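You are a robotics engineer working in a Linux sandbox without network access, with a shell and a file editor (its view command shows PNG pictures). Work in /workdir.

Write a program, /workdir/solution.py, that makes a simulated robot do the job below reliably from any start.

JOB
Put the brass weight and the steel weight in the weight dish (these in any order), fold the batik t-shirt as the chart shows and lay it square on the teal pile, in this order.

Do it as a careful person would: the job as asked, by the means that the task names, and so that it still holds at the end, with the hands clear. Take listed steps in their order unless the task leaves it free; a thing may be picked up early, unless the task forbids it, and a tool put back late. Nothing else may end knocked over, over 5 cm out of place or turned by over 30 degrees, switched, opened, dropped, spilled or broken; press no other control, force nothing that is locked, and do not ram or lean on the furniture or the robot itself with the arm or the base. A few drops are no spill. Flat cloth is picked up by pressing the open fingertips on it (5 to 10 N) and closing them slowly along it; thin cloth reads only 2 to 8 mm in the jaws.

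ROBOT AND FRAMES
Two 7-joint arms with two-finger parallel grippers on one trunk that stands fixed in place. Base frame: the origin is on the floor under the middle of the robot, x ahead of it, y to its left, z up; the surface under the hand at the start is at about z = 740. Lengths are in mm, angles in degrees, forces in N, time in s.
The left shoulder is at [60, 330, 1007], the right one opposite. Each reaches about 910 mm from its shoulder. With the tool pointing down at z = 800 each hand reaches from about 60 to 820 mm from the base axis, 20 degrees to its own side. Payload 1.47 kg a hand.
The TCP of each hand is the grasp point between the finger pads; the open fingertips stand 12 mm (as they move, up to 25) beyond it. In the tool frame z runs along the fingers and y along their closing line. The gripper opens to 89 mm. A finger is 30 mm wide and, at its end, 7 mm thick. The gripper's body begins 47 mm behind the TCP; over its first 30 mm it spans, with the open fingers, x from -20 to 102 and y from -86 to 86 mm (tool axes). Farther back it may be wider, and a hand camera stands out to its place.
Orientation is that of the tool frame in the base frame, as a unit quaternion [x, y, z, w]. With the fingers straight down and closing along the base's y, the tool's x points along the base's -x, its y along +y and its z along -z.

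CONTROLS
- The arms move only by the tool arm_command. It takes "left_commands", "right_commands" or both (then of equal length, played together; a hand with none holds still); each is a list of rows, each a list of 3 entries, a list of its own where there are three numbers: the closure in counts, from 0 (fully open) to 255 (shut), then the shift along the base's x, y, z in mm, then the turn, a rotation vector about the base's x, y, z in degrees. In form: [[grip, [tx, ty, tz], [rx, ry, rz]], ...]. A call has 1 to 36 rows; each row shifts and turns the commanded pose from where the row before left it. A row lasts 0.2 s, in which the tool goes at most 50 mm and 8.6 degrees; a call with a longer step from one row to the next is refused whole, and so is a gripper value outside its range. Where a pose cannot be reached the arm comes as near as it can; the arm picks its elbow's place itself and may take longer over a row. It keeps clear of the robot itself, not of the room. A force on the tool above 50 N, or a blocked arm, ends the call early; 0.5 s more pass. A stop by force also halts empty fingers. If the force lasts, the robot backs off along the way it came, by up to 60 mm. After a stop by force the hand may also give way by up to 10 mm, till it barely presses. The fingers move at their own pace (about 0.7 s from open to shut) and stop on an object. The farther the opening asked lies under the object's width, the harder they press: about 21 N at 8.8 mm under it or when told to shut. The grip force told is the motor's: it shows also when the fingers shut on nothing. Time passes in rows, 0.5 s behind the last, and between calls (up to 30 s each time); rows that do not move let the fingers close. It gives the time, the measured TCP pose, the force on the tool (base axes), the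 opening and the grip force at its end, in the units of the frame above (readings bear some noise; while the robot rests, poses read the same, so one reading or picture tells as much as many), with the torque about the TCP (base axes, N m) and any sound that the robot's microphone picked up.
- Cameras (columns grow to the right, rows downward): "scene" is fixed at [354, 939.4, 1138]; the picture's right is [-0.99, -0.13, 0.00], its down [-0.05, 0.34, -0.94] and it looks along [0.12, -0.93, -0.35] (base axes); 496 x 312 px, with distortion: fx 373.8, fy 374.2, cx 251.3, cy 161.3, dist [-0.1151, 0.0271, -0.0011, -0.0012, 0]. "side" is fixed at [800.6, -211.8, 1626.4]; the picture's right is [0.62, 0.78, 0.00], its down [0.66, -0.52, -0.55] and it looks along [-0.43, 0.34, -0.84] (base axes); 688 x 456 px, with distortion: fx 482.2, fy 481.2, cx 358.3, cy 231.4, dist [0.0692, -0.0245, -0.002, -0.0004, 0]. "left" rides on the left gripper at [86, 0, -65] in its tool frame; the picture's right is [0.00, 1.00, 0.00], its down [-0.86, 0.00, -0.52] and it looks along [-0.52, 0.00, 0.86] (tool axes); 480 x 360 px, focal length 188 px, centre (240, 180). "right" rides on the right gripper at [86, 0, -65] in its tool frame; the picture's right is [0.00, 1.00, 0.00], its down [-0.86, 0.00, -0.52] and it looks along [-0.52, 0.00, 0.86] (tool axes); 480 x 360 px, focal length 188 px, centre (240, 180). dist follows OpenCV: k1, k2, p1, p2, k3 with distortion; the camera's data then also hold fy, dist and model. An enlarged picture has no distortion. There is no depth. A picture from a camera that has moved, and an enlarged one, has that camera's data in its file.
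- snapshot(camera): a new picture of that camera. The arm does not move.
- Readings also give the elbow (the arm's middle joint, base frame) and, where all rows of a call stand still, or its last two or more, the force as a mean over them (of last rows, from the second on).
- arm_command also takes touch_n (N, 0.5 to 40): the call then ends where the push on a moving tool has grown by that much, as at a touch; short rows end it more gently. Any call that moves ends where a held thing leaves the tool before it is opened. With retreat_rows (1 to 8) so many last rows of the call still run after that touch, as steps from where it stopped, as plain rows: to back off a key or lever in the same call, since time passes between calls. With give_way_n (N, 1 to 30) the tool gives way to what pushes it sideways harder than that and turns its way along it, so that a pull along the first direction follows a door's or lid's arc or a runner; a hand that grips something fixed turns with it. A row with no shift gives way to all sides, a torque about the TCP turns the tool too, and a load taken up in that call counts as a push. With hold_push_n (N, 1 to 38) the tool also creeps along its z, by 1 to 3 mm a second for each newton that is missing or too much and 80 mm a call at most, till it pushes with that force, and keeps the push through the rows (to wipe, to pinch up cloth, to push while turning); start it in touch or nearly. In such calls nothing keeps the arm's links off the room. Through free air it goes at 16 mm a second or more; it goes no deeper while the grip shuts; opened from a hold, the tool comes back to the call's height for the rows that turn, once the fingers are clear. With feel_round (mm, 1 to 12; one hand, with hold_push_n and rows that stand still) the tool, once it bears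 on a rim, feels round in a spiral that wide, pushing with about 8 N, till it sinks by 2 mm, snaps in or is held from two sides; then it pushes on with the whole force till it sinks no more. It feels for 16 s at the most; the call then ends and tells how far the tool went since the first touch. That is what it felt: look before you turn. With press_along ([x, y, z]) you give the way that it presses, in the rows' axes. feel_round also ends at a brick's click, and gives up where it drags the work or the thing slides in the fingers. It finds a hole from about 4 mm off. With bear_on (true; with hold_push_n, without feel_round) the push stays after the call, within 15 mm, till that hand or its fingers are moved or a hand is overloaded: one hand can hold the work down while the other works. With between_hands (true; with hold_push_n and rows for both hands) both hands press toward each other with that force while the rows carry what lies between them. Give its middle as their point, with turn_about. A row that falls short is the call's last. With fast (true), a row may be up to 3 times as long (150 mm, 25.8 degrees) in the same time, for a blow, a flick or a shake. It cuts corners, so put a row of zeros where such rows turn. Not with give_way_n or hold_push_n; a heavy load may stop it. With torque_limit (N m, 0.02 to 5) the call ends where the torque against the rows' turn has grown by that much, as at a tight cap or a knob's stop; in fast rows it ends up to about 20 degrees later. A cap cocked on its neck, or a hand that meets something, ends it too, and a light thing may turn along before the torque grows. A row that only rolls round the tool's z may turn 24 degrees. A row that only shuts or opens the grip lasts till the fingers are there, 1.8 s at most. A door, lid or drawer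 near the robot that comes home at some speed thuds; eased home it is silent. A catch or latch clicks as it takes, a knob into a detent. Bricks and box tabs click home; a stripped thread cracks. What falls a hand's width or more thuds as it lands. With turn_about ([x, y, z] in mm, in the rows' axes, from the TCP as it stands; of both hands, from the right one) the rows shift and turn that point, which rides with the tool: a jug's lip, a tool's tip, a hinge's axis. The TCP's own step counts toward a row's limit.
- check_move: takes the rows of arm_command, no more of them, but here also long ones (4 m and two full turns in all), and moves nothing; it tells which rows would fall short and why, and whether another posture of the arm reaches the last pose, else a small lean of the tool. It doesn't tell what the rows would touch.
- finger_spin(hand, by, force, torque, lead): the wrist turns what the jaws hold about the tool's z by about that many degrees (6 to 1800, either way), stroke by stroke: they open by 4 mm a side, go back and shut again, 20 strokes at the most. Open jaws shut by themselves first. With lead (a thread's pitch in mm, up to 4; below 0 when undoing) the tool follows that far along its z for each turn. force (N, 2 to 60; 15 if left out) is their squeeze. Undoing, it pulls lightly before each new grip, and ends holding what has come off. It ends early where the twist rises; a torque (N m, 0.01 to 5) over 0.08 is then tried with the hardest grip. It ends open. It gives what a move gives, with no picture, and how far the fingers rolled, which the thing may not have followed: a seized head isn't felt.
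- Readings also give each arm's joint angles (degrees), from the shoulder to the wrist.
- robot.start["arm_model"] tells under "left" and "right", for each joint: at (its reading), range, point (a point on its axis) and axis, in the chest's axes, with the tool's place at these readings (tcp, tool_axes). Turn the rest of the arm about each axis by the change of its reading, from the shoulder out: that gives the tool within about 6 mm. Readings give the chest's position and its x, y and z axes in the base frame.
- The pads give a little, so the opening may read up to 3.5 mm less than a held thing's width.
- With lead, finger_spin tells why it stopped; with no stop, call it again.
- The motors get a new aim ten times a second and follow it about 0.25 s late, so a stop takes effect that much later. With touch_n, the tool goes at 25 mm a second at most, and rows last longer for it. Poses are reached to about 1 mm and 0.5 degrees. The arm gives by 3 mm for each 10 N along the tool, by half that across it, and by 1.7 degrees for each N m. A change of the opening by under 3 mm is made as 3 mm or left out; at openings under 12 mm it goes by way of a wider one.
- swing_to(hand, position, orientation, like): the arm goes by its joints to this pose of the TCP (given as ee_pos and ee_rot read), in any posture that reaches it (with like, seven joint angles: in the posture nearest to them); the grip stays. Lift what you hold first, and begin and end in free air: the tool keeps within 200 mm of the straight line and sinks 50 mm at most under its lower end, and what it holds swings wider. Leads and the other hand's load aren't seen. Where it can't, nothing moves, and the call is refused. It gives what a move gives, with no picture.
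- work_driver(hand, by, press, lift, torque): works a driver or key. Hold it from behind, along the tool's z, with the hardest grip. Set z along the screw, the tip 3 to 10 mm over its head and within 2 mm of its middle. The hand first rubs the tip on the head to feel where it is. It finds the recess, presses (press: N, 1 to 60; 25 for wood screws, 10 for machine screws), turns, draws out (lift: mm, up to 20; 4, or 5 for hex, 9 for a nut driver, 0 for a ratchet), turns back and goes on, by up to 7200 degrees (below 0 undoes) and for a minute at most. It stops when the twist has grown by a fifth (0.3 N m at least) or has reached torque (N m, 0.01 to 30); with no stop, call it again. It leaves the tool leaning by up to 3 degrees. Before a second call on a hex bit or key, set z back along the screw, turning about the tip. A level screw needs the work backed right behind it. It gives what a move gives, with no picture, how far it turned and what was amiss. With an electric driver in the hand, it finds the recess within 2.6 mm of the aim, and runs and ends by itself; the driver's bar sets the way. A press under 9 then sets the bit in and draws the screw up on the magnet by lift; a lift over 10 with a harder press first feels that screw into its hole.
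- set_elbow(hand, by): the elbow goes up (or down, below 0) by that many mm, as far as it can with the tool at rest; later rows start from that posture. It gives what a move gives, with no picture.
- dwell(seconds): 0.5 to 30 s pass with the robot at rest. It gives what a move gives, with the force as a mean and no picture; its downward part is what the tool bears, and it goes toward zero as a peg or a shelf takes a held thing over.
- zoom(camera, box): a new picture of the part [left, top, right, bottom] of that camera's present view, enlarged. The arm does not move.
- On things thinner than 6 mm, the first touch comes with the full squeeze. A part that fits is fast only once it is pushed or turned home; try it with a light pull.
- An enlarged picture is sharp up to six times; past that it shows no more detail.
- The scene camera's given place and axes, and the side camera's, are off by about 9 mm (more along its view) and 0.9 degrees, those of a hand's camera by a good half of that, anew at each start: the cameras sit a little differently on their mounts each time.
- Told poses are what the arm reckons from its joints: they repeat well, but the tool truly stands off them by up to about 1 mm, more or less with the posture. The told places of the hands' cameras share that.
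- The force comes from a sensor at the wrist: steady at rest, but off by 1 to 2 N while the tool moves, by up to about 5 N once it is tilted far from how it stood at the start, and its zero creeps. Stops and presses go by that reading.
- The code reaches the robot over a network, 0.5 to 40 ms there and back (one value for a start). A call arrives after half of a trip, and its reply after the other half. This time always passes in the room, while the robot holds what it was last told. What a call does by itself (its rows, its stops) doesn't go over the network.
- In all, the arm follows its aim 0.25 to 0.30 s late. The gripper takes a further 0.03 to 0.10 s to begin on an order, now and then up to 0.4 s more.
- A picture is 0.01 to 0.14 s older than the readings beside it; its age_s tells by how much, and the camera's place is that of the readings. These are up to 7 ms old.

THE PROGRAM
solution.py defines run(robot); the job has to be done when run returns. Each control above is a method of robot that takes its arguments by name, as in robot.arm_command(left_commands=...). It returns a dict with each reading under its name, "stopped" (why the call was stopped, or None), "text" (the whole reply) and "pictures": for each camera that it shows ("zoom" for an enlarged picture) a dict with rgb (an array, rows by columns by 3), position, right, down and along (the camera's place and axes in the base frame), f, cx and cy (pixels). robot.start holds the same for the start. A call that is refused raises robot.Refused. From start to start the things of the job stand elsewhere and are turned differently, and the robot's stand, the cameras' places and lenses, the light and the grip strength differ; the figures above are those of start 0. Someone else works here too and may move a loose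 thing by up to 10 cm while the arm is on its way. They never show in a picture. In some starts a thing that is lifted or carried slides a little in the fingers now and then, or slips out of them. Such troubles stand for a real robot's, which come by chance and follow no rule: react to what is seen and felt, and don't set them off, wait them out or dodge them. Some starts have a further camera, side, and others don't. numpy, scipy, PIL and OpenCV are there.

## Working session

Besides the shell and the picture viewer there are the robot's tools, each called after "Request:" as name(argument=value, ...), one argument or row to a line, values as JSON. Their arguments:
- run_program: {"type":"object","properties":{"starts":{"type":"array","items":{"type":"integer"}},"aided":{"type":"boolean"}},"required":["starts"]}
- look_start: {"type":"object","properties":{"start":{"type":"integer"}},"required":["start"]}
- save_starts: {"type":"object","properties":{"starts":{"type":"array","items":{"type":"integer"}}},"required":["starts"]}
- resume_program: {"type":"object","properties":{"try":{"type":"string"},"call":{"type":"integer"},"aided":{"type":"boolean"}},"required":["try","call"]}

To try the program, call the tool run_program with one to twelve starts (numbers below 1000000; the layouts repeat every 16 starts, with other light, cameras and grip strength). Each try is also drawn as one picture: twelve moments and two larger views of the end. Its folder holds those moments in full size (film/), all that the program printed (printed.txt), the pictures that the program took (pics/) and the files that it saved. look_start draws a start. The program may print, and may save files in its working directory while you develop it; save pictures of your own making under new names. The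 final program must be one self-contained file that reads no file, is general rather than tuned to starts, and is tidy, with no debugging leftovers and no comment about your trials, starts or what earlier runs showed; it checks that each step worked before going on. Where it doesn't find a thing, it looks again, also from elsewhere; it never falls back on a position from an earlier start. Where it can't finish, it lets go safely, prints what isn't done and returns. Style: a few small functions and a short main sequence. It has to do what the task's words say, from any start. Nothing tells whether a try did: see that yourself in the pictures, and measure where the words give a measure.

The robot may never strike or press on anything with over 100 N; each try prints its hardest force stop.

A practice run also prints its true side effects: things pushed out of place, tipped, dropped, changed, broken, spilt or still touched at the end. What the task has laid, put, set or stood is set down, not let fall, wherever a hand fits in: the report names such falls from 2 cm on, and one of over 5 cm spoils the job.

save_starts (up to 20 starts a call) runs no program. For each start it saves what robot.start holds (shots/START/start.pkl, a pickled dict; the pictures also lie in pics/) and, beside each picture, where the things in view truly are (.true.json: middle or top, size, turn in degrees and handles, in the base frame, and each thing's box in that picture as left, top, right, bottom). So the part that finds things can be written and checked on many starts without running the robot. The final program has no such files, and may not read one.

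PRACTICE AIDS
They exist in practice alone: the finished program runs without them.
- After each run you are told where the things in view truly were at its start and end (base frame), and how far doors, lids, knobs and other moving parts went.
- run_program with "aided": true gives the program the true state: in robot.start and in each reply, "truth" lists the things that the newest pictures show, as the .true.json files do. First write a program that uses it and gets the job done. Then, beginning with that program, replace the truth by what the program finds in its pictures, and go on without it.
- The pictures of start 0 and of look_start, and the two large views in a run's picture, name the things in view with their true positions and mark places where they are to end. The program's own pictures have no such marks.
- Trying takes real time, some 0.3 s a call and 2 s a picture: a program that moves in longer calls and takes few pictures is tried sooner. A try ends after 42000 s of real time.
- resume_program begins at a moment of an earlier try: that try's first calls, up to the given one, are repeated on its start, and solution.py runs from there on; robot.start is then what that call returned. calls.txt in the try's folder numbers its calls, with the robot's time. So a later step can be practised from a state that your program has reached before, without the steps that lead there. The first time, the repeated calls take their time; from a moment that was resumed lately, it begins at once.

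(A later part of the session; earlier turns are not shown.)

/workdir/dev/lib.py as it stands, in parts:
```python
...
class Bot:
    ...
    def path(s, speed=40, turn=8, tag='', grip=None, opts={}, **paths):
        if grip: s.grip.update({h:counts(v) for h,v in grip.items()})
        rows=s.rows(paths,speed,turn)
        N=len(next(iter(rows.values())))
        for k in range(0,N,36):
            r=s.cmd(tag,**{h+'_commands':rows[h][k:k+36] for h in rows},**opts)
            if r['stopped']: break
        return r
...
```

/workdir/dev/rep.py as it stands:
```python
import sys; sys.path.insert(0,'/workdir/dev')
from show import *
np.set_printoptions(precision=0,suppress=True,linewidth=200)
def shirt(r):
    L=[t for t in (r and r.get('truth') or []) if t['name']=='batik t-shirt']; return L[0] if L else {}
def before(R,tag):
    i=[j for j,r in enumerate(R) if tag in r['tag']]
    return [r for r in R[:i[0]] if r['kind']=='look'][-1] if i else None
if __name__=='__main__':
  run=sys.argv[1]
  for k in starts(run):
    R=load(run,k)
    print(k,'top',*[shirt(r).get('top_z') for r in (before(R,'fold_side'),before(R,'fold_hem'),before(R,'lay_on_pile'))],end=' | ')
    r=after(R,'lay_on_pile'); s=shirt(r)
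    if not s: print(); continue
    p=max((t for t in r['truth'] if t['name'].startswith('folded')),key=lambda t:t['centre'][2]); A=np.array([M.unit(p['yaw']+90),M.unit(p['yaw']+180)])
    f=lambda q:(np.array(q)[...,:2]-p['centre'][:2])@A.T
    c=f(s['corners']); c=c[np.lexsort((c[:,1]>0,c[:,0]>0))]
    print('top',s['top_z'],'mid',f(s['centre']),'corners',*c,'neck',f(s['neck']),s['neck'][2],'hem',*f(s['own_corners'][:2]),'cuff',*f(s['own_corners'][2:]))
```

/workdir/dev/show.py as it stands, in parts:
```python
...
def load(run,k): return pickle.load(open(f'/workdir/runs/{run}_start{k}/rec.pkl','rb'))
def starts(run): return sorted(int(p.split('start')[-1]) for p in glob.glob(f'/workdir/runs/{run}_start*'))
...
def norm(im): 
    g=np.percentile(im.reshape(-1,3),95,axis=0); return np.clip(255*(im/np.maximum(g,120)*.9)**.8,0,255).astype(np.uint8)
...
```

```bash
cd /workdir; cat > /tmp/an2.py <<'E'
import sys,re; sys.path.insert(0,'/workdir/dev')
from rep import *
for run in ('013','016','018','020'):
  for k in starts(run):
    R=[r for r in load(run,k) if r.get('truth') and r['kind']=='look']
    last={}
    for r in R:
        for t in r['truth']:
            c=np.array(t.get('centre') or t.get('top') or t.get('middle') or [0,0,0],float); n=t['name']
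            if n in last and np.linalg.norm((c-last[n][0])[:2])>12:
                ok = ('weight' in n and 'dish' not in n and 'put_weights' in r['tag'] ) or ('shirt' in n and r['t']>150) or n.startswith('folded') and r['t']>200
                if not ok or ('weight' in n and np.linalg.norm((c-last[n][0])[:2])<110 and c[2]<last[n][0][2]+2): print(run,k,n,last[n],c,r['t'],r['tag'])
            last[n]=(c,r['t'])
print([t['name'] for t in R[0]['truth']]); print(R[-1]['truth'])
E
python /tmp/an2.py
```

```text
013 49 folded batik t-shirt (array([ 514., -592.,  771.]), 16.6) [ 524. -579.  750.] 16.6 calibrate
013 49 folded batik t-shirt (array([ 524., -579.,  750.]), 16.6) [ 514. -592.  771.] 19.0 calibrate
013 49 folded batik t-shirt (array([ 514., -592.,  771.]), 19.0) [ 524. -579.  750.] 19.0 calibrate
013 49 folded batik t-shirt (array([ 524., -579.,  750.]), 19.0) [ 514. -592.  771.] 20.7 calibrate
013 49 folded batik t-shirt (array([ 514., -592.,  771.]), 20.7) [ 524. -579.  750.] 20.7 calibrate
013 49 folded batik t-shirt (array([ 524., -579.,  750.]), 20.7) [ 514. -592.  771.] 24.9 calibrate
013 49 folded batik t-shirt (array([ 514., -592.,  771.]), 24.9) [ 524. -579.  750.] 24.9 calibrate
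013 49 folded batik t-shirt (array([ 524., -579.,  750.]), 24.9) [ 514. -592.  771.] 26.9 calibrate
013 49 folded batik t-shirt (array([ 514., -592.,  771.]), 26.9) [ 524. -579.  750.] 26.9 calibrate
013 49 folded batik t-shirt (array([ 524., -579.,  750.]), 26.9) [ 514. -592.  771.] 33.0 calibrate
013 49 folded batik t-shirt (array([ 514., -592.,  771.]), 33.0) [ 524. -579.  750.] 33.0 calibrate
013 49 folded batik t-shirt (array([ 524., -579.,  750.]), 33.0) [ 514. -592.  771.] 34.6 calibrate
013 49 folded batik t-shirt (array([ 514., -592.,  771.]), 34.6) [ 524. -579.  750.] 34.6 calibrate
013 49 folded batik t-shirt (array([ 524., -579.,  750.]), 34.6) [ 514. -592.  771.] 43.4 calibrate
013 49 folded batik t-shirt (array([ 514., -592.,  771.]), 43.4) [ 524. -579.  750.] 43.4 calibrate
013 49 folded batik t-shirt (array([ 524., -579.,  750.]), 43.4) [ 514. -592.  771.] 56.8 calibrate
013 49 folded batik t-shirt (array([ 514., -592.,  771.]), 56.8) [ 524. -579.  750.] 56.8 calibrate
013 49 folded batik t-shirt (array([ 524., -579.,  750.]), 56.8) [ 514. -592.  771.] 63.4 put_weights/find/look_at
013 49 folded batik t-shirt (array([ 514., -592.,  771.]), 63.4) [ 524. -579.  750.] 63.4 put_weights/find/look_at
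013 49 folded batik t-shirt (array([ 524., -579.,  750.]), 63.4) [ 514. -592.  771.] 65.4 put_weights/look_at
013 49 folded batik t-shirt (array([ 514., -592.,  771.]), 65.4) [ 524. -579.  750.] 65.4 put_weights/look_at
013 49 folded batik t-shirt (array([ 524., -579.,  750.]), 65.4) [ 514. -592.  771.] 67.7 put_weights/loose_weights/look_at
013 49 folded batik t-shirt (array([ 514., -592.,  771.]), 67.7) [ 524. -579.  750.] 67.7 put_weights/loose_weights/look_at
013 49 folded batik t-shirt (array([ 524., -579.,  750.]), 67.7) [ 514. -592.  771.] 71.8 put_weights/loose_weights/look_at
013 49 folded batik t-shirt (array([ 514., -592.,  771.]), 71.8) [ 524. -579.  750.] 71.8 put_weights/loose_weights/look_at
013 49 folded batik t-shirt (array([ 524., -579.,  750.]), 71.8) [ 514. -592.  771.] 77.4 put_weights/carry_weight/find/look_at
013 49 folded batik t-shirt (array([ 514., -592.,  771.]), 77.4) [ 524. -579.  750.] 77.4 put_weights/carry_weight/find/look_at
013 49 folded batik t-shirt (array([ 524., -579.,  750.]), 77.4) [ 514. -592.  771.] 89.3 put_weights/find/look_at
013 49 folded batik t-shirt (array([ 514., -592.,  771.]), 89.3) [ 524. -579.  750.] 89.3 put_weights/find/look_at
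013 49 folded batik t-shirt (array([ 524., -579.,  750.]), 89.3) [ 514. -592.  771.] 90.6 put_weights/look_at
013 49 folded batik t-shirt (array([ 514., -592.,  771.]), 90.6) [ 524. -579.  750.] 90.6 put_weights/look_at
013 49 folded batik t-shirt (array([ 524., -579.,  750.]), 90.6) [ 514. -592.  771.] 92.8 put_weights/loose_weights/look_at
013 49 folded batik t-shirt (array([ 514., -592.,  771.]), 92.8) [ 524. -579.  750.] 92.8 put_weights/loose_weights/look_at
013 49 folded batik t-shirt (array([ 524., -579.,  750.]), 92.8) [ 514. -592.  771.] 97.7 put_weights/loose_weights/look_at
013 49 folded batik t-shirt (array([ 514., -592.,  771.]), 97.7) [ 524. -579.  750.] 97.7 put_weights/loose_weights/look_at
013 49 folded batik t-shirt (array([ 524., -579.,  750.]), 97.7) [ 514. -592.  771.] 99.5 put_weights/carry_weight/find/look_at
013 49 folded batik t-shirt (array([ 514., -592.,  771.]), 99.5) [ 524. -579.  750.] 99.5 put_weights/carry_weight/find/look_at
013 49 folded batik t-shirt (array([ 524., -579.,  750.]), 99.5) [ 514. -592.  771.] 117.8 put_weights/find/look_at
013 49 folded batik t-shirt (array([ 514., -592.,  771.]), 117.8) [ 524. -579.  750.] 117.8 put_weights/find/look_at
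013 49 folded batik t-shirt (array([ 524., -579.,  750.]), 117.8) [ 514. -592.  771.] 119.8 put_weights/look_at
013 49 folded batik t-shirt (array([ 514., -592.,  771.]), 119.8) [ 524. -579.  750.] 119.8 put_weights/look_at
013 50 batik t-shirt (array([ 456., -130.,  742.]), 119.1) [ 424. -147.  744.] 148.9 find/look_at
013 52 batik t-shirt (array([ 456., -130.,  742.]), 117.2) [ 421. -145.  744.] 146.6 find/look_at
013 54 folded batik t-shirt (array([ 537., -445.,  771.]), 16.3) [ 546. -434.  750.] 16.3 calibrate
013 54 folded batik t-shirt (array([ 546., -434.,  750.]), 16.3) [ 537. -445.  771.] 18.7 calibrate
013 54 folded batik t-shirt (array([ 537., -445.,  771.]), 18.7) [ 546. -434.  750.] 18.7 calibrate
013 54 folded batik t-shirt (array([ 546., -434.,  750.]), 18.7) [ 537. -445.  771.] 21.1 calibrate
013 54 folded batik t-shirt (array([ 537., -445.,  771.]), 21.1) [ 546. -434.  750.] 21.1 calibrate
013 54 folded batik t-shirt (array([ 546., -434.,  750.]), 21.1) [ 537. -445.  771.] 24.5 calibrate
013 54 folded batik t-shirt (array([ 537., -445.,  771.]), 24.5) [ 546. -434.  750.] 24.5 calibrate
013 54 folded batik t-shirt (array([ 546., -434.,  750.]), 24.5) [ 537. -445.  771.] 27.1 calibrate
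013 54 folded batik t-shirt (array([ 537., -445.,  771.]), 27.1) [ 546. -434.  750.] 27.1 calibrate
013 54 folded batik t-shirt (array([ 546., -434.,  750.]), 27.1) [ 537. -445.  771.] 33.2 calibrate
013 54 folded batik t-shirt (array([ 537., -445.,  771.]), 33.2) [ 546. -434.  750.] 33.2 calibrate
013 54 folded batik t-shirt (array([ 546., -434.,  750.]), 33.2) [ 537. -445.  771.] 34.8 calibrate
013 54 folded batik t-shirt (array([ 537., -445.,  771.]), 34.8) [ 546. -434.  750.] 34.8 calibrate
013 54 folded batik t-shirt (array([ 546., -434.,  750.]), 34.8) [ 537. -445.  771.] 44.1 calibrate
013 54 folded batik t-shirt (array([ 537., -445.,  771.]), 44.1) [ 546. -434.  750.] 44.1 calibrate
013 54 folded batik t-shirt (array([ 546., -434.,  750.]), 44.1) [ 537. -445.  771.] 50.7 calibrate
013 54 folded batik t-shirt (array([ 537., -445.,  771.]), 50.7) [ 546. -434.  750.] 50.7 calibrate
013 54 folded batik t-shirt (array([ 546., -434.,  750.]), 50.7) [ 537. -445.  771.] 57.7 calibrate
013 54 folded batik t-shirt (array([ 537., -445.,  771.]), 57.7) [ 546. -434.  750.] 57.7 calibrate
013 54 folded batik t-shirt (array([ 546., -434.,  750.]), 57.7) [ 537. -445.  771.] 64.6 put_weights/find/look_at
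013 54 folded batik t-shirt (array([ 537., -445.,  771.]), 64.6) [ 546. -434.  750.] 64.6 put_weights/find/look_at
013 54 folded batik t-shirt (array([ 546., -434.,  750.]), 64.6) [ 537. -445.  771.] 66.7 put_weights/look_at
013 54 folded batik t-shirt (array([ 537., -445.,  771.]), 66.7) [ 546. -434.  750.] 66.7 put_weights/look_at
013 54 folded batik t-shirt (array([ 546., -434.,  750.]), 66.7) [ 537. -445.  771.] 68.8 put_weights/loose_weights/look_at
013 54 folded batik t-shirt (array([ 537., -445.,  771.]), 68.8) [ 546. -434.  750.] 68.8 put_weights/loose_weights/look_at
013 54 folded batik t-shirt (array([ 546., -434.,  750.]), 68.8) [ 537. -445.  771.] 73.9 put_weights/loose_weights/look_at
013 54 folded batik t-shirt (array([ 537., -445.,  771.]), 73.9) [ 546. -434.  750.] 73.9 put_weights/loose_weights/look_at
013 54 folded batik t-shirt (array([ 546., -434.,  750.]), 73.9) [ 537. -445.  771.] 79.8 put_weights/carry_weight/find/look_at
013 54 folded batik t-shirt (array([ 537., -445.,  771.]), 79.8) [ 546. -434.  750.] 79.8 put_weights/carry_weight/find/look_at
013 54 folded batik t-shirt (array([ 546., -434.,  750.]), 79.8) [ 537. -445.  771.] 91.5 put_weights/find/look_at
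013 54 folded batik t-shirt (array([ 537., -445.,  771.]), 91.5) [ 546. -434.  750.] 91.5 put_weights/find/look_at
013 54 folded batik t-shirt (array([ 546., -434.,  750.]), 91.5) [ 537. -445.  771.] 92.8 put_weights/look_at
013 54 folded batik t-shirt (array([ 537., -445.,  771.]), 92.8) [ 546. -434.  750.] 92.8 put_weights/look_at
013 54 folded batik t-shirt (array([ 546., -434.,  750.]), 92.8) [ 537. -445.  771.] 95.0 put_weights/loose_weights/look_at
013 54 folded batik t-shirt (array([ 537., -445.,  771.]), 95.0) [ 546. -434.  750.] 95.0 put_weights/loose_weights/look_at
013 54 folded batik t-shirt (array([ 546., -434.,  750.]), 95.0) [ 537. -445.  771.] 100.1 put_weights/loose_weights/look_at
013 54 folded batik t-shirt (array([ 537., -445.,  771.]), 100.1) [ 546. -434.  750.] 100.1 put_weights/loose_weights/look_at
013 54 folded batik t-shirt (array([ 546., -434.,  750.]), 100.1) [ 537. -445.  771.] 106.9 put_weights/carry_weight/find/look_at
013 54 folded batik t-shirt (array([ 537., -445.,  771.]), 106.9) [ 546. -434.  750.] 106.9 put_weights/carry_weight/find/look_at
013 54 folded batik t-shirt (array([ 546., -434.,  750.]), 106.9) [ 537. -445.  771.] 121.1 put_weights/find/look_at
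013 54 folded batik t-shirt (array([ 537., -445.,  771.]), 121.1) [ 546. -434.  750.] 121.1 put_weights/find/look_at
013 54 folded batik t-shirt (array([ 546., -434.,  750.]), 121.1) [ 537. -445.  771.] 122.5 put_weights/look_at
013 54 folded batik t-shirt (array([ 537., -445.,  771.]), 122.5) [ 546. -434.  750.] 122.5 put_weights/look_at
013 57 folded batik t-shirt (array([ 479., -557.,  771.]), 16.2) [ 491. -547.  750.] 16.2 calibrate
013 57 folded batik t-shirt (array([ 491., -547.,  750.]), 16.2) [ 479. -557.  771.] 17.9 calibrate
013 57 folded batik t-shirt (array([ 479., -557.,  771.]), 17.9) [ 491. -547.  750.] 17.9 calibrate
013 57 folded batik t-shirt (array([ 491., -547.,  750.]), 17.9) [ 479. -557.  771.] 20.3 calibrate
013 57 folded batik t-shirt (array([ 479., -557.,  771.]), 20.3) [ 491. -547.  750.] 20.3 calibrate
013 57 folded batik t-shirt (array([ 491., -547.,  750.]), 20.3) [ 479. -557.  771.] 24.5 calibrate
013 57 folded batik t-shirt (array([ 479., -557.,  771.]), 24.5) [ 491. -547.  750.] 24.5 calibrate
013 57 folded batik t-shirt (array([ 491., -547.,  750.]), 24.5) [ 479. -557.  771.] 26.4 calibrate
013 57 folded batik t-shirt (array([ 479., -557.,  771.]), 26.4) [ 491. -547.  750.] 26.4 calibrate
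013 57 folded batik t-shirt (array([ 491., -547.,  750.]), 26.4) [ 479. -557.  771.] 31.6 calibrate
013 57 folded batik t-shirt (array([ 479., -557.,  771.]), 31.6) [ 491. -547.  750.] 31.6 calibrate
013 57 folded batik t-shirt (array([ 491., -547.,  750.]), 31.6) [ 479. -557.  771.] 33.2 calibrate
013 57 folded batik t-shirt (array([ 479., -557.,  771.]), 33.2) [ 491. -547.  750.] 33.2 calibrate
013 57 folded batik t-shirt (array([ 491., -547.,  750.]), 33.2) [ 479. -557.  771.] 42.1 calibrate
013 57 folded batik t-shirt (array([ 479., -557.,  771.]), 42.1) [ 491. -547.  750.] 42.1 calibrate
013 57 folded batik t-shirt (array([ 491., -547.,  750.]), 42.1) [ 479. -557.  771.] 55.5 calibrate
013 57 folded batik t-shirt (array([ 479., -557.,  771.]), 55.5) [ 491. -547.  750.] 55.5 calibrate
013 57 folded batik t-shirt (array([ 491., -547.,  750.]), 55.5) [ 479. -557.  771.] 61.6 put_weights/find/look_at
013 57 folded batik t-shirt (array([ 479., -557.,  771.]), 61.6) [ 491. -547.  750.] 61.6 put_weights/find/look_at
013 57 folded batik t-shirt (array([ 491., -547.,  750.]), 61.6) [ 479. -557.  771.] 62.9 put_weights/look_at
013 57 folded batik t-shirt (array([ 479., -557.,  771.]), 62.9) [ 491. -547.  750.] 62.9 put_weights/look_at
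013 57 folded batik t-shirt (array([ 491., -547.,  750.]), 62.9) [ 479. -557.  771.] 65.2 put_weights/loose_weights/look_at
013 57 folded batik t-shirt (array([ 479., -557.,  771.]), 65.2) [ 491. -547.  750.] 65.2 put_weights/loose_weights/look_at
013 57 folded batik t-shirt (array([ 491., -547.,  750.]), 65.2) [ 479. -557.  771.] 69.9 put_weights/loose_weights/look_at
013 57 folded batik t-shirt (array([ 479., -557.,  771.]), 69.9) [ 491. -547.  750.] 69.9 put_weights/loose_weights/look_at
013 57 folded batik t-shirt (array([ 491., -547.,  750.]), 69.9) [ 479. -557.  771.] 75.8 put_weights/carry_weight/find/look_at
013 57 folded batik t-shirt (array([ 479., -557.,  771.]), 75.8) [ 491. -547.  750.] 75.8 put_weights/carry_weight/find/look_at
013 57 folded batik t-shirt (array([ 491., -547.,  750.]), 75.8) [ 479. -557.  771.] 87.7 put_weights/find/look_at
013 57 folded batik t-shirt (array([ 479., -557.,  771.]), 87.7) [ 491. -547.  750.] 87.7 put_weights/find/look_at
013 57 folded batik t-shirt (array([ 491., -547.,  750.]), 87.7) [ 479. -557.  771.] 89.0 put_weights/look_at
013 57 folded batik t-shirt (array([ 479., -557.,  771.]), 89.0) [ 491. -547.  750.] 89.0 put_weights/look_at
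013 57 folded batik t-shirt (array([ 491., -547.,  750.]), 89.0) [ 479. -557.  771.] 91.1 put_weights/loose_weights/look_at
013 57 folded batik t-shirt (array([ 479., -557.,  771.]), 91.1) [ 491. -547.  750.] 91.1 put_weights/loose_weights/look_at
013 57 folded batik t-shirt (array([ 491., -547.,  750.]), 91.1) [ 479. -557.  771.] 96.5 put_weights/loose_weights/look_at
013 57 folded batik t-shirt (array([ 479., -557.,  771.]), 96.5) [ 491. -547.  750.] 96.5 put_weights/loose_weights/look_at
013 57 folded batik t-shirt (array([ 491., -547.,  750.]), 96.5) [ 479. -557.  771.] 99.0 put_weights/carry_weight/find/look_at
013 57 folded batik t-shirt (array([ 479., -557.,  771.]), 99.0) [ 491. -547.  750.] 99.0 put_weights/carry_weight/find/look_at
013 57 steel weight (array([ 372., -291.,  758.]), 99.0) [ 368. -255.  759.] 114.3 put_weights/find/look_at
013 57 folded batik t-shirt (array([ 491., -547.,  750.]), 99.0) [ 479. -557.  771.] 114.3 put_weights/find/look_at
013 57 folded batik t-shirt (array([ 479., -557.,  771.]), 114.3) [ 491. -547.  750.] 114.3 put_weights/find/look_at
013 57 folded batik t-shirt (array([ 491., -547.,  750.]), 114.3) [ 479. -557.  771.] 116.4 put_weights/look_at
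013 57 folded batik t-shirt (array([ 479., -557.,  771.]), 116.4) [ 491. -547.  750.] 116.4 put_weights/look_at
013 57 folded batik t-shirt (array([ 491., -547.,  750.]), 116.4) [ 479. -557.  771.] 118.5 put_weights/loose_weights/look_at
013 57 folded batik t-shirt (array([ 479., -557.,  771.]), 118.5) [ 491. -547.  750.] 118.5 put_weights/loose_weights/look_at
013 57 folded batik t-shirt (array([ 491., -547.,  750.]), 118.5) [ 479. -557.  771.] 123.9 put_weights/loose_weights/look_at
013 57 folded batik t-shirt (array([ 479., -557.,  771.]), 123.9) [ 491. -547.  750.] 123.9 put_weights/loose_weights/look_at
013 57 folded batik t-shirt (array([ 491., -547.,  750.]), 123.9) [ 479. -557.  771.] 126.4 put_weights/carry_weight/find/look_at
013 57 folded batik t-shirt (array([ 479., -557.,  771.]), 126.4) [ 491. -547.  750.] 126.4 put_weights/carry_weight/find/look_at
013 57 folded batik t-shirt (array([ 491., -547.,  750.]), 126.4) [ 479. -557.  771.] 143.0 put_weights/find/look_at
< truncated lines 136-576 >
... 16.2) [ 479. -557.  771.] 18.8 calibrate
020 89 folded batik t-shirt (array([ 479., -557.,  771.]), 18.8) [ 491. -547.  750.] 18.8 calibrate
020 89 folded batik t-shirt (array([ 491., -547.,  750.]), 18.8) [ 479. -557.  771.] 20.4 calibrate
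020 89 folded batik t-shirt (array([ 479., -557.,  771.]), 20.4) [ 491. -547.  750.] 20.4 calibrate
020 89 folded batik t-shirt (array([ 491., -547.,  750.]), 20.4) [ 479. -557.  771.] 23.8 calibrate
020 89 folded batik t-shirt (array([ 479., -557.,  771.]), 23.8) [ 491. -547.  750.] 23.8 calibrate
020 89 folded batik t-shirt (array([ 491., -547.,  750.]), 23.8) [ 479. -557.  771.] 25.7 calibrate
020 89 folded batik t-shirt (array([ 479., -557.,  771.]), 25.7) [ 491. -547.  750.] 25.7 calibrate
020 89 folded batik t-shirt (array([ 491., -547.,  750.]), 25.7) [ 479. -557.  771.] 30.9 calibrate
020 89 folded batik t-shirt (array([ 479., -557.,  771.]), 30.9) [ 491. -547.  750.] 30.9 calibrate
020 89 folded batik t-shirt (array([ 491., -547.,  750.]), 30.9) [ 479. -557.  771.] 33.4 calibrate
020 89 folded batik t-shirt (array([ 479., -557.,  771.]), 33.4) [ 491. -547.  750.] 33.4 calibrate
020 89 folded batik t-shirt (array([ 491., -547.,  750.]), 33.4) [ 479. -557.  771.] 41.7 calibrate
020 89 folded batik t-shirt (array([ 479., -557.,  771.]), 41.7) [ 491. -547.  750.] 41.7 calibrate
020 89 folded batik t-shirt (array([ 491., -547.,  750.]), 41.7) [ 479. -557.  771.] 55.7 calibrate
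020 89 folded batik t-shirt (array([ 479., -557.,  771.]), 55.7) [ 491. -547.  750.] 55.7 calibrate
020 89 folded batik t-shirt (array([ 491., -547.,  750.]), 55.7) [ 479. -557.  771.] 62.7 put_weights/find/look_at
020 89 folded batik t-shirt (array([ 479., -557.,  771.]), 62.7) [ 491. -547.  750.] 62.7 put_weights/find/look_at
020 89 folded batik t-shirt (array([ 491., -547.,  750.]), 62.7) [ 479. -557.  771.] 64.0 put_weights/look_at
020 89 folded batik t-shirt (array([ 479., -557.,  771.]), 64.0) [ 491. -547.  750.] 64.0 put_weights/look_at
020 89 folded batik t-shirt (array([ 491., -547.,  750.]), 64.0) [ 479. -557.  771.] 67.2 put_weights/loose_weights/look_at
020 89 folded batik t-shirt (array([ 479., -557.,  771.]), 67.2) [ 491. -547.  750.] 67.2 put_weights/loose_weights/look_at
020 89 folded batik t-shirt (array([ 491., -547.,  750.]), 67.2) [ 479. -557.  771.] 71.9 put_weights/loose_weights/look_at
020 89 folded batik t-shirt (array([ 479., -557.,  771.]), 71.9) [ 491. -547.  750.] 71.9 put_weights/loose_weights/look_at
020 89 folded batik t-shirt (array([ 491., -547.,  750.]), 71.9) [ 479. -557.  771.] 77.2 put_weights/carry_weight/find/look_at
020 89 folded batik t-shirt (array([ 479., -557.,  771.]), 77.2) [ 491. -547.  750.] 77.2 put_weights/carry_weight/find/look_at
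020 89 folded batik t-shirt (array([ 491., -547.,  750.]), 77.2) [ 479. -557.  771.] 89.1 put_weights/find/look_at
020 89 folded batik t-shirt (array([ 479., -557.,  771.]), 89.1) [ 491. -547.  750.] 89.1 put_weights/find/look_at
020 89 folded batik t-shirt (array([ 491., -547.,  750.]), 89.1) [ 479. -557.  771.] 90.4 put_weights/look_at
020 89 folded batik t-shirt (array([ 479., -557.,  771.]), 90.4) [ 491. -547.  750.] 90.4 put_weights/look_at
020 89 folded batik t-shirt (array([ 491., -547.,  750.]), 90.4) [ 479. -557.  771.] 92.8 put_weights/loose_weights/look_at
020 89 folded batik t-shirt (array([ 479., -557.,  771.]), 92.8) [ 491. -547.  750.] 92.8 put_weights/loose_weights/look_at
020 89 folded batik t-shirt (array([ 491., -547.,  750.]), 92.8) [ 479. -557.  771.] 98.5 put_weights/loose_weights/look_at
020 89 folded batik t-shirt (array([ 479., -557.,  771.]), 98.5) [ 491. -547.  750.] 98.5 put_weights/loose_weights/look_at
020 89 folded batik t-shirt (array([ 491., -547.,  750.]), 98.5) [ 479. -557.  771.] 101.2 put_weights/carry_weight/find/look_at
020 89 folded batik t-shirt (array([ 479., -557.,  771.]), 101.2) [ 491. -547.  750.] 101.2 put_weights/carry_weight/find/look_at
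020 89 folded batik t-shirt (array([ 491., -547.,  750.]), 101.2) [ 479. -557.  771.] 118.9 put_weights/find/look_at
020 89 folded batik t-shirt (array([ 479., -557.,  771.]), 118.9) [ 491. -547.  750.] 118.9 put_weights/find/look_at
020 89 folded batik t-shirt (array([ 491., -547.,  750.]), 118.9) [ 479. -557.  771.] 121.0 put_weights/look_at
020 89 folded batik t-shirt (array([ 479., -557.,  771.]), 121.0) [ 491. -547.  750.] 121.0 put_weights/look_at
020 97 folded batik t-shirt (array([ 514., -592.,  771.]), 16.7) [ 524. -579.  750.] 16.7 calibrate
020 97 folded batik t-shirt (array([ 524., -579.,  750.]), 16.7) [ 514. -592.  771.] 18.5 calibrate
020 97 folded batik t-shirt (array([ 514., -592.,  771.]), 18.5) [ 524. -579.  750.] 18.5 calibrate
020 97 folded batik t-shirt (array([ 524., -579.,  750.]), 18.5) [ 514. -592.  771.] 20.2 calibrate
020 97 folded batik t-shirt (array([ 514., -592.,  771.]), 20.2) [ 524. -579.  750.] 20.2 calibrate
020 97 folded batik t-shirt (array([ 524., -579.,  750.]), 20.2) [ 514. -592.  771.] 23.7 calibrate
020 97 folded batik t-shirt (array([ 514., -592.,  771.]), 23.7) [ 524. -579.  750.] 23.7 calibrate
020 97 folded batik t-shirt (array([ 524., -579.,  750.]), 23.7) [ 514. -592.  771.] 25.7 calibrate
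020 97 folded batik t-shirt (array([ 514., -592.,  771.]), 25.7) [ 524. -579.  750.] 25.7 calibrate
020 97 folded batik t-shirt (array([ 524., -579.,  750.]), 25.7) [ 514. -592.  771.] 31.2 calibrate
020 97 folded batik t-shirt (array([ 514., -592.,  771.]), 31.2) [ 524. -579.  750.] 31.2 calibrate
020 97 folded batik t-shirt (array([ 524., -579.,  750.]), 31.2) [ 514. -592.  771.] 33.2 calibrate
020 97 folded batik t-shirt (array([ 514., -592.,  771.]), 33.2) [ 524. -579.  750.] 33.2 calibrate
020 97 folded batik t-shirt (array([ 524., -579.,  750.]), 33.2) [ 514. -592.  771.] 40.9 calibrate
020 97 folded batik t-shirt (array([ 514., -592.,  771.]), 40.9) [ 524. -579.  750.] 40.9 calibrate
020 97 folded batik t-shirt (array([ 524., -579.,  750.]), 40.9) [ 514. -592.  771.] 54.5 calibrate
020 97 folded batik t-shirt (array([ 514., -592.,  771.]), 54.5) [ 524. -579.  750.] 54.5 calibrate
020 97 folded batik t-shirt (array([ 524., -579.,  750.]), 54.5) [ 514. -592.  771.] 61.5 put_weights/find/look_at
020 97 folded batik t-shirt (array([ 514., -592.,  771.]), 61.5) [ 524. -579.  750.] 61.5 put_weights/find/look_at
020 97 folded batik t-shirt (array([ 524., -579.,  750.]), 61.5) [ 514. -592.  771.] 63.0 put_weights/look_at
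020 97 folded batik t-shirt (array([ 514., -592.,  771.]), 63.0) [ 524. -579.  750.] 63.0 put_weights/look_at
020 97 folded batik t-shirt (array([ 524., -579.,  750.]), 63.0) [ 514. -592.  771.] 65.4 put_weights/loose_weights/look_at
020 97 folded batik t-shirt (array([ 514., -592.,  771.]), 65.4) [ 524. -579.  750.] 65.4 put_weights/loose_weights/look_at
020 97 folded batik t-shirt (array([ 524., -579.,  750.]), 65.4) [ 514. -592.  771.] 69.6 put_weights/loose_weights/look_at
020 97 folded batik t-shirt (array([ 514., -592.,  771.]), 69.6) [ 524. -579.  750.] 69.6 put_weights/loose_weights/look_at
020 97 folded batik t-shirt (array([ 524., -579.,  750.]), 69.6) [ 514. -592.  771.] 75.5 put_weights/carry_weight/find/look_at
020 97 folded batik t-shirt (array([ 514., -592.,  771.]), 75.5) [ 524. -579.  750.] 75.5 put_weights/carry_weight/find/look_at
020 97 folded batik t-shirt (array([ 524., -579.,  750.]), 75.5) [ 514. -592.  771.] 88.0 put_weights/find/look_at
020 97 folded batik t-shirt (array([ 514., -592.,  771.]), 88.0) [ 524. -579.  750.] 88.0 put_weights/find/look_at
020 97 folded batik t-shirt (array([ 524., -579.,  750.]), 88.0) [ 514. -592.  771.] 89.3 put_weights/look_at
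020 97 folded batik t-shirt (array([ 514., -592.,  771.]), 89.3) [ 524. -579.  750.] 89.3 put_weights/look_at
020 97 folded batik t-shirt (array([ 524., -579.,  750.]), 89.3) [ 514. -592.  771.] 92.3 put_weights/loose_weights/look_at
020 97 folded batik t-shirt (array([ 514., -592.,  771.]), 92.3) [ 524. -579.  750.] 92.3 put_weights/loose_weights/look_at
020 97 folded batik t-shirt (array([ 524., -579.,  750.]), 92.3) [ 514. -592.  771.] 98.2 put_weights/loose_weights/look_at
020 97 folded batik t-shirt (array([ 514., -592.,  771.]), 98.2) [ 524. -579.  750.] 98.2 put_weights/loose_weights/look_at
020 97 folded batik t-shirt (array([ 524., -579.,  750.]), 98.2) [ 514. -592.  771.] 101.0 put_weights/carry_weight/find/look_at
020 97 folded batik t-shirt (array([ 514., -592.,  771.]), 101.0) [ 524. -579.  750.] 101.0 put_weights/carry_weight/find/look_at
020 97 folded batik t-shirt (array([ 524., -579.,  750.]), 101.0) [ 514. -592.  771.] 118.7 put_weights/find/look_at
020 97 folded batik t-shirt (array([ 514., -592.,  771.]), 118.7) [ 524. -579.  750.] 118.7 put_weights/find/look_at
020 97 folded batik t-shirt (array([ 524., -579.,  750.]), 118.7) [ 514. -592.  771.] 120.0 put_weights/look_at
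020 97 folded batik t-shirt (array([ 514., -592.,  771.]), 120.0) [ 524. -579.  750.] 120.0 put_weights/look_at
020 99 batik t-shirt (array([456.,  20., 742.]), 121.1) [424.   6. 744.] 150.0 find/look_at
020 102 folded batik t-shirt (array([ 537., -445.,  771.]), 15.1) [ 546. -434.  750.] 15.1 calibrate
020 102 folded batik t-shirt (array([ 546., -434.,  750.]), 15.1) [ 537. -445.  771.] 16.9 calibrate
020 102 folded batik t-shirt (array([ 537., -445.,  771.]), 16.9) [ 546. -434.  750.] 16.9 calibrate
020 102 folded batik t-shirt (array([ 546., -434.,  750.]), 16.9) [ 537. -445.  771.] 19.0 calibrate
020 102 folded batik t-shirt (array([ 537., -445.,  771.]), 19.0) [ 546. -434.  750.] 19.0 calibrate
020 102 folded batik t-shirt (array([ 546., -434.,  750.]), 19.0) [ 537. -445.  771.] 22.5 calibrate
020 102 folded batik t-shirt (array([ 537., -445.,  771.]), 22.5) [ 546. -434.  750.] 22.5 calibrate
020 102 folded batik t-shirt (array([ 546., -434.,  750.]), 22.5) [ 537. -445.  771.] 24.4 calibrate
020 102 folded batik t-shirt (array([ 537., -445.,  771.]), 24.4) [ 546. -434.  750.] 24.4 calibrate
020 102 folded batik t-shirt (array([ 546., -434.,  750.]), 24.4) [ 537. -445.  771.] 29.9 calibrate
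020 102 folded batik t-shirt (array([ 537., -445.,  771.]), 29.9) [ 546. -434.  750.] 29.9 calibrate
020 102 folded batik t-shirt (array([ 546., -434.,  750.]), 29.9) [ 537. -445.  771.] 31.8 calibrate
020 102 folded batik t-shirt (array([ 537., -445.,  771.]), 31.8) [ 546. -434.  750.] 31.8 calibrate
020 102 folded batik t-shirt (array([ 546., -434.,  750.]), 31.8) [ 537. -445.  771.] 40.4 calibrate
020 102 folded batik t-shirt (array([ 537., -445.,  771.]), 40.4) [ 546. -434.  750.] 40.4 calibrate
020 102 folded batik t-shirt (array([ 546., -434.,  750.]), 47.2) [ 537. -445.  771.] 47.2 calibrate
020 102 folded batik t-shirt (array([ 537., -445.,  771.]), 54.5) [ 546. -434.  750.] 54.5 calibrate
020 102 folded batik t-shirt (array([ 546., -434.,  750.]), 54.5) [ 537. -445.  771.] 62.5 put_weights/find/look_at
020 102 folded batik t-shirt (array([ 537., -445.,  771.]), 62.5) [ 546. -434.  750.] 62.5 put_weights/find/look_at
020 102 folded batik t-shirt (array([ 546., -434.,  750.]), 62.5) [ 537. -445.  771.] 63.8 put_weights/look_at
020 102 folded batik t-shirt (array([ 537., -445.,  771.]), 63.8) [ 546. -434.  750.] 63.8 put_weights/look_at
020 102 folded batik t-shirt (array([ 546., -434.,  750.]), 63.8) [ 537. -445.  771.] 66.2 put_weights/loose_weights/look_at
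020 102 folded batik t-shirt (array([ 537., -445.,  771.]), 66.2) [ 546. -434.  750.] 66.2 put_weights/loose_weights/look_at
020 102 folded batik t-shirt (array([ 546., -434.,  750.]), 66.2) [ 537. -445.  771.] 72.1 put_weights/loose_weights/look_at
020 102 folded batik t-shirt (array([ 537., -445.,  771.]), 72.1) [ 546. -434.  750.] 72.1 put_weights/loose_weights/look_at
020 102 folded batik t-shirt (array([ 546., -434.,  750.]), 72.1) [ 537. -445.  771.] 77.5 put_weights/carry_weight/find/look_at
020 102 folded batik t-shirt (array([ 537., -445.,  771.]), 77.5) [ 546. -434.  750.] 77.5 put_weights/carry_weight/find/look_at
020 102 folded batik t-shirt (array([ 546., -434.,  750.]), 77.5) [ 537. -445.  771.] 89.4 put_weights/find/look_at
020 102 folded batik t-shirt (array([ 537., -445.,  771.]), 89.4) [ 546. -434.  750.] 89.4 put_weights/find/look_at
020 102 folded batik t-shirt (array([ 546., -434.,  750.]), 89.4) [ 537. -445.  771.] 90.8 put_weights/look_at
020 102 folded batik t-shirt (array([ 537., -445.,  771.]), 90.8) [ 546. -434.  750.] 90.8 put_weights/look_at
020 102 folded batik t-shirt (array([ 546., -434.,  750.]), 90.8) [ 537. -445.  771.] 93.1 put_weights/loose_weights/look_at
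020 102 folded batik t-shirt (array([ 537., -445.,  771.]), 93.1) [ 546. -434.  750.] 93.1 put_weights/loose_weights/look_at
020 102 folded batik t-shirt (array([ 546., -434.,  750.]), 93.1) [ 537. -445.  771.] 97.5 put_weights/loose_weights/look_at
020 102 folded batik t-shirt (array([ 537., -445.,  771.]), 97.5) [ 546. -434.  750.] 97.5 put_weights/loose_weights/look_at
020 102 folded batik t-shirt (array([ 546., -434.,  750.]), 97.5) [ 537. -445.  771.] 105.4 put_weights/carry_weight/find/look_at
020 102 folded batik t-shirt (array([ 537., -445.,  771.]), 105.4) [ 546. -434.  750.] 105.4 put_weights/carry_weight/find/look_at
020 102 folded batik t-shirt (array([ 546., -434.,  750.]), 105.4) [ 537. -445.  771.] 119.7 put_weights/find/look_at
020 102 folded batik t-shirt (array([ 537., -445.,  771.]), 119.7) [ 546. -434.  750.] 119.7 put_weights/find/look_at
020 102 folded batik t-shirt (array([ 546., -434.,  750.]), 119.7) [ 537. -445.  771.] 121.0 put_weights/look_at
020 102 folded batik t-shirt (array([ 537., -445.,  771.]), 121.0) [ 546. -434.  750.] 121.0 put_weights/look_at
['brass weight', 'weight dish', 'steel weight', 'batik t-shirt', 'weight dish']
[{'name': 'brass weight', 'centre': [440.0, 328.0, 763.0], 'size': [44.0, 44.0, 36.0], 'yaw': -91.0, 'tilt': 0, 'foot_top_z': [745.0, 781.0]}, {'name': 'weight dish', 'top': [440.0, 300.0, 745.0], 'size': [124.0, 70.0], 'yaw': -90.0}, {'name': 'steel weight', 'centre': [440.0, 272.0, 763.0], 'size': [44.0, 44.0, 36.0], 'yaw': -63.0, 'tilt': 0, 'foot_top_z': [745.0, 781.0]}, {'name': 'batik t-shirt', 'centre': [477.0, -278.0, 793.0], 'corners': [[373.0, -199.0, 793.0], [380.0, -371.0, 791.0], [587.0, -370.0, 797.0], [574.0, -178.0, 799.0]], 'top_z': 815.0, 'own_corners': [[574.0, -198.0, 792.0], [577.0, -330.0, 792.0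], [518.0, -229.0, 788.0], [531.0, -325.0, 795.0]], 'lies_open': 0.3, 'neck': [591.0, -273.0, 783.0]}, {'name': 'folded batik t-shirt', 'centre': [482.0, -278.0, 771.0], 'size': [189.0, 229.0, 21.0], 'yaw': -88.0, 'tilt': 0, 'foot_top_z': [761.0, 782.0]}, {'name': 'folded batik t-shirt', 'centre': [494.0, -275.0, 750.0], 'size': [189.0, 229.0, 21.0], 'yaw': -89.0, 'tilt': 0, 'foot_top_z': [738.0, 762.0]}, {'name': 'weight dish', 'centre': [440.0, 300.0, 751.0], 'size': [140.0, 85.0, 22.0], 'yaw': -90.0, 'tilt': 0, 'foot_top_z': [740.0, 762.0]}]
```

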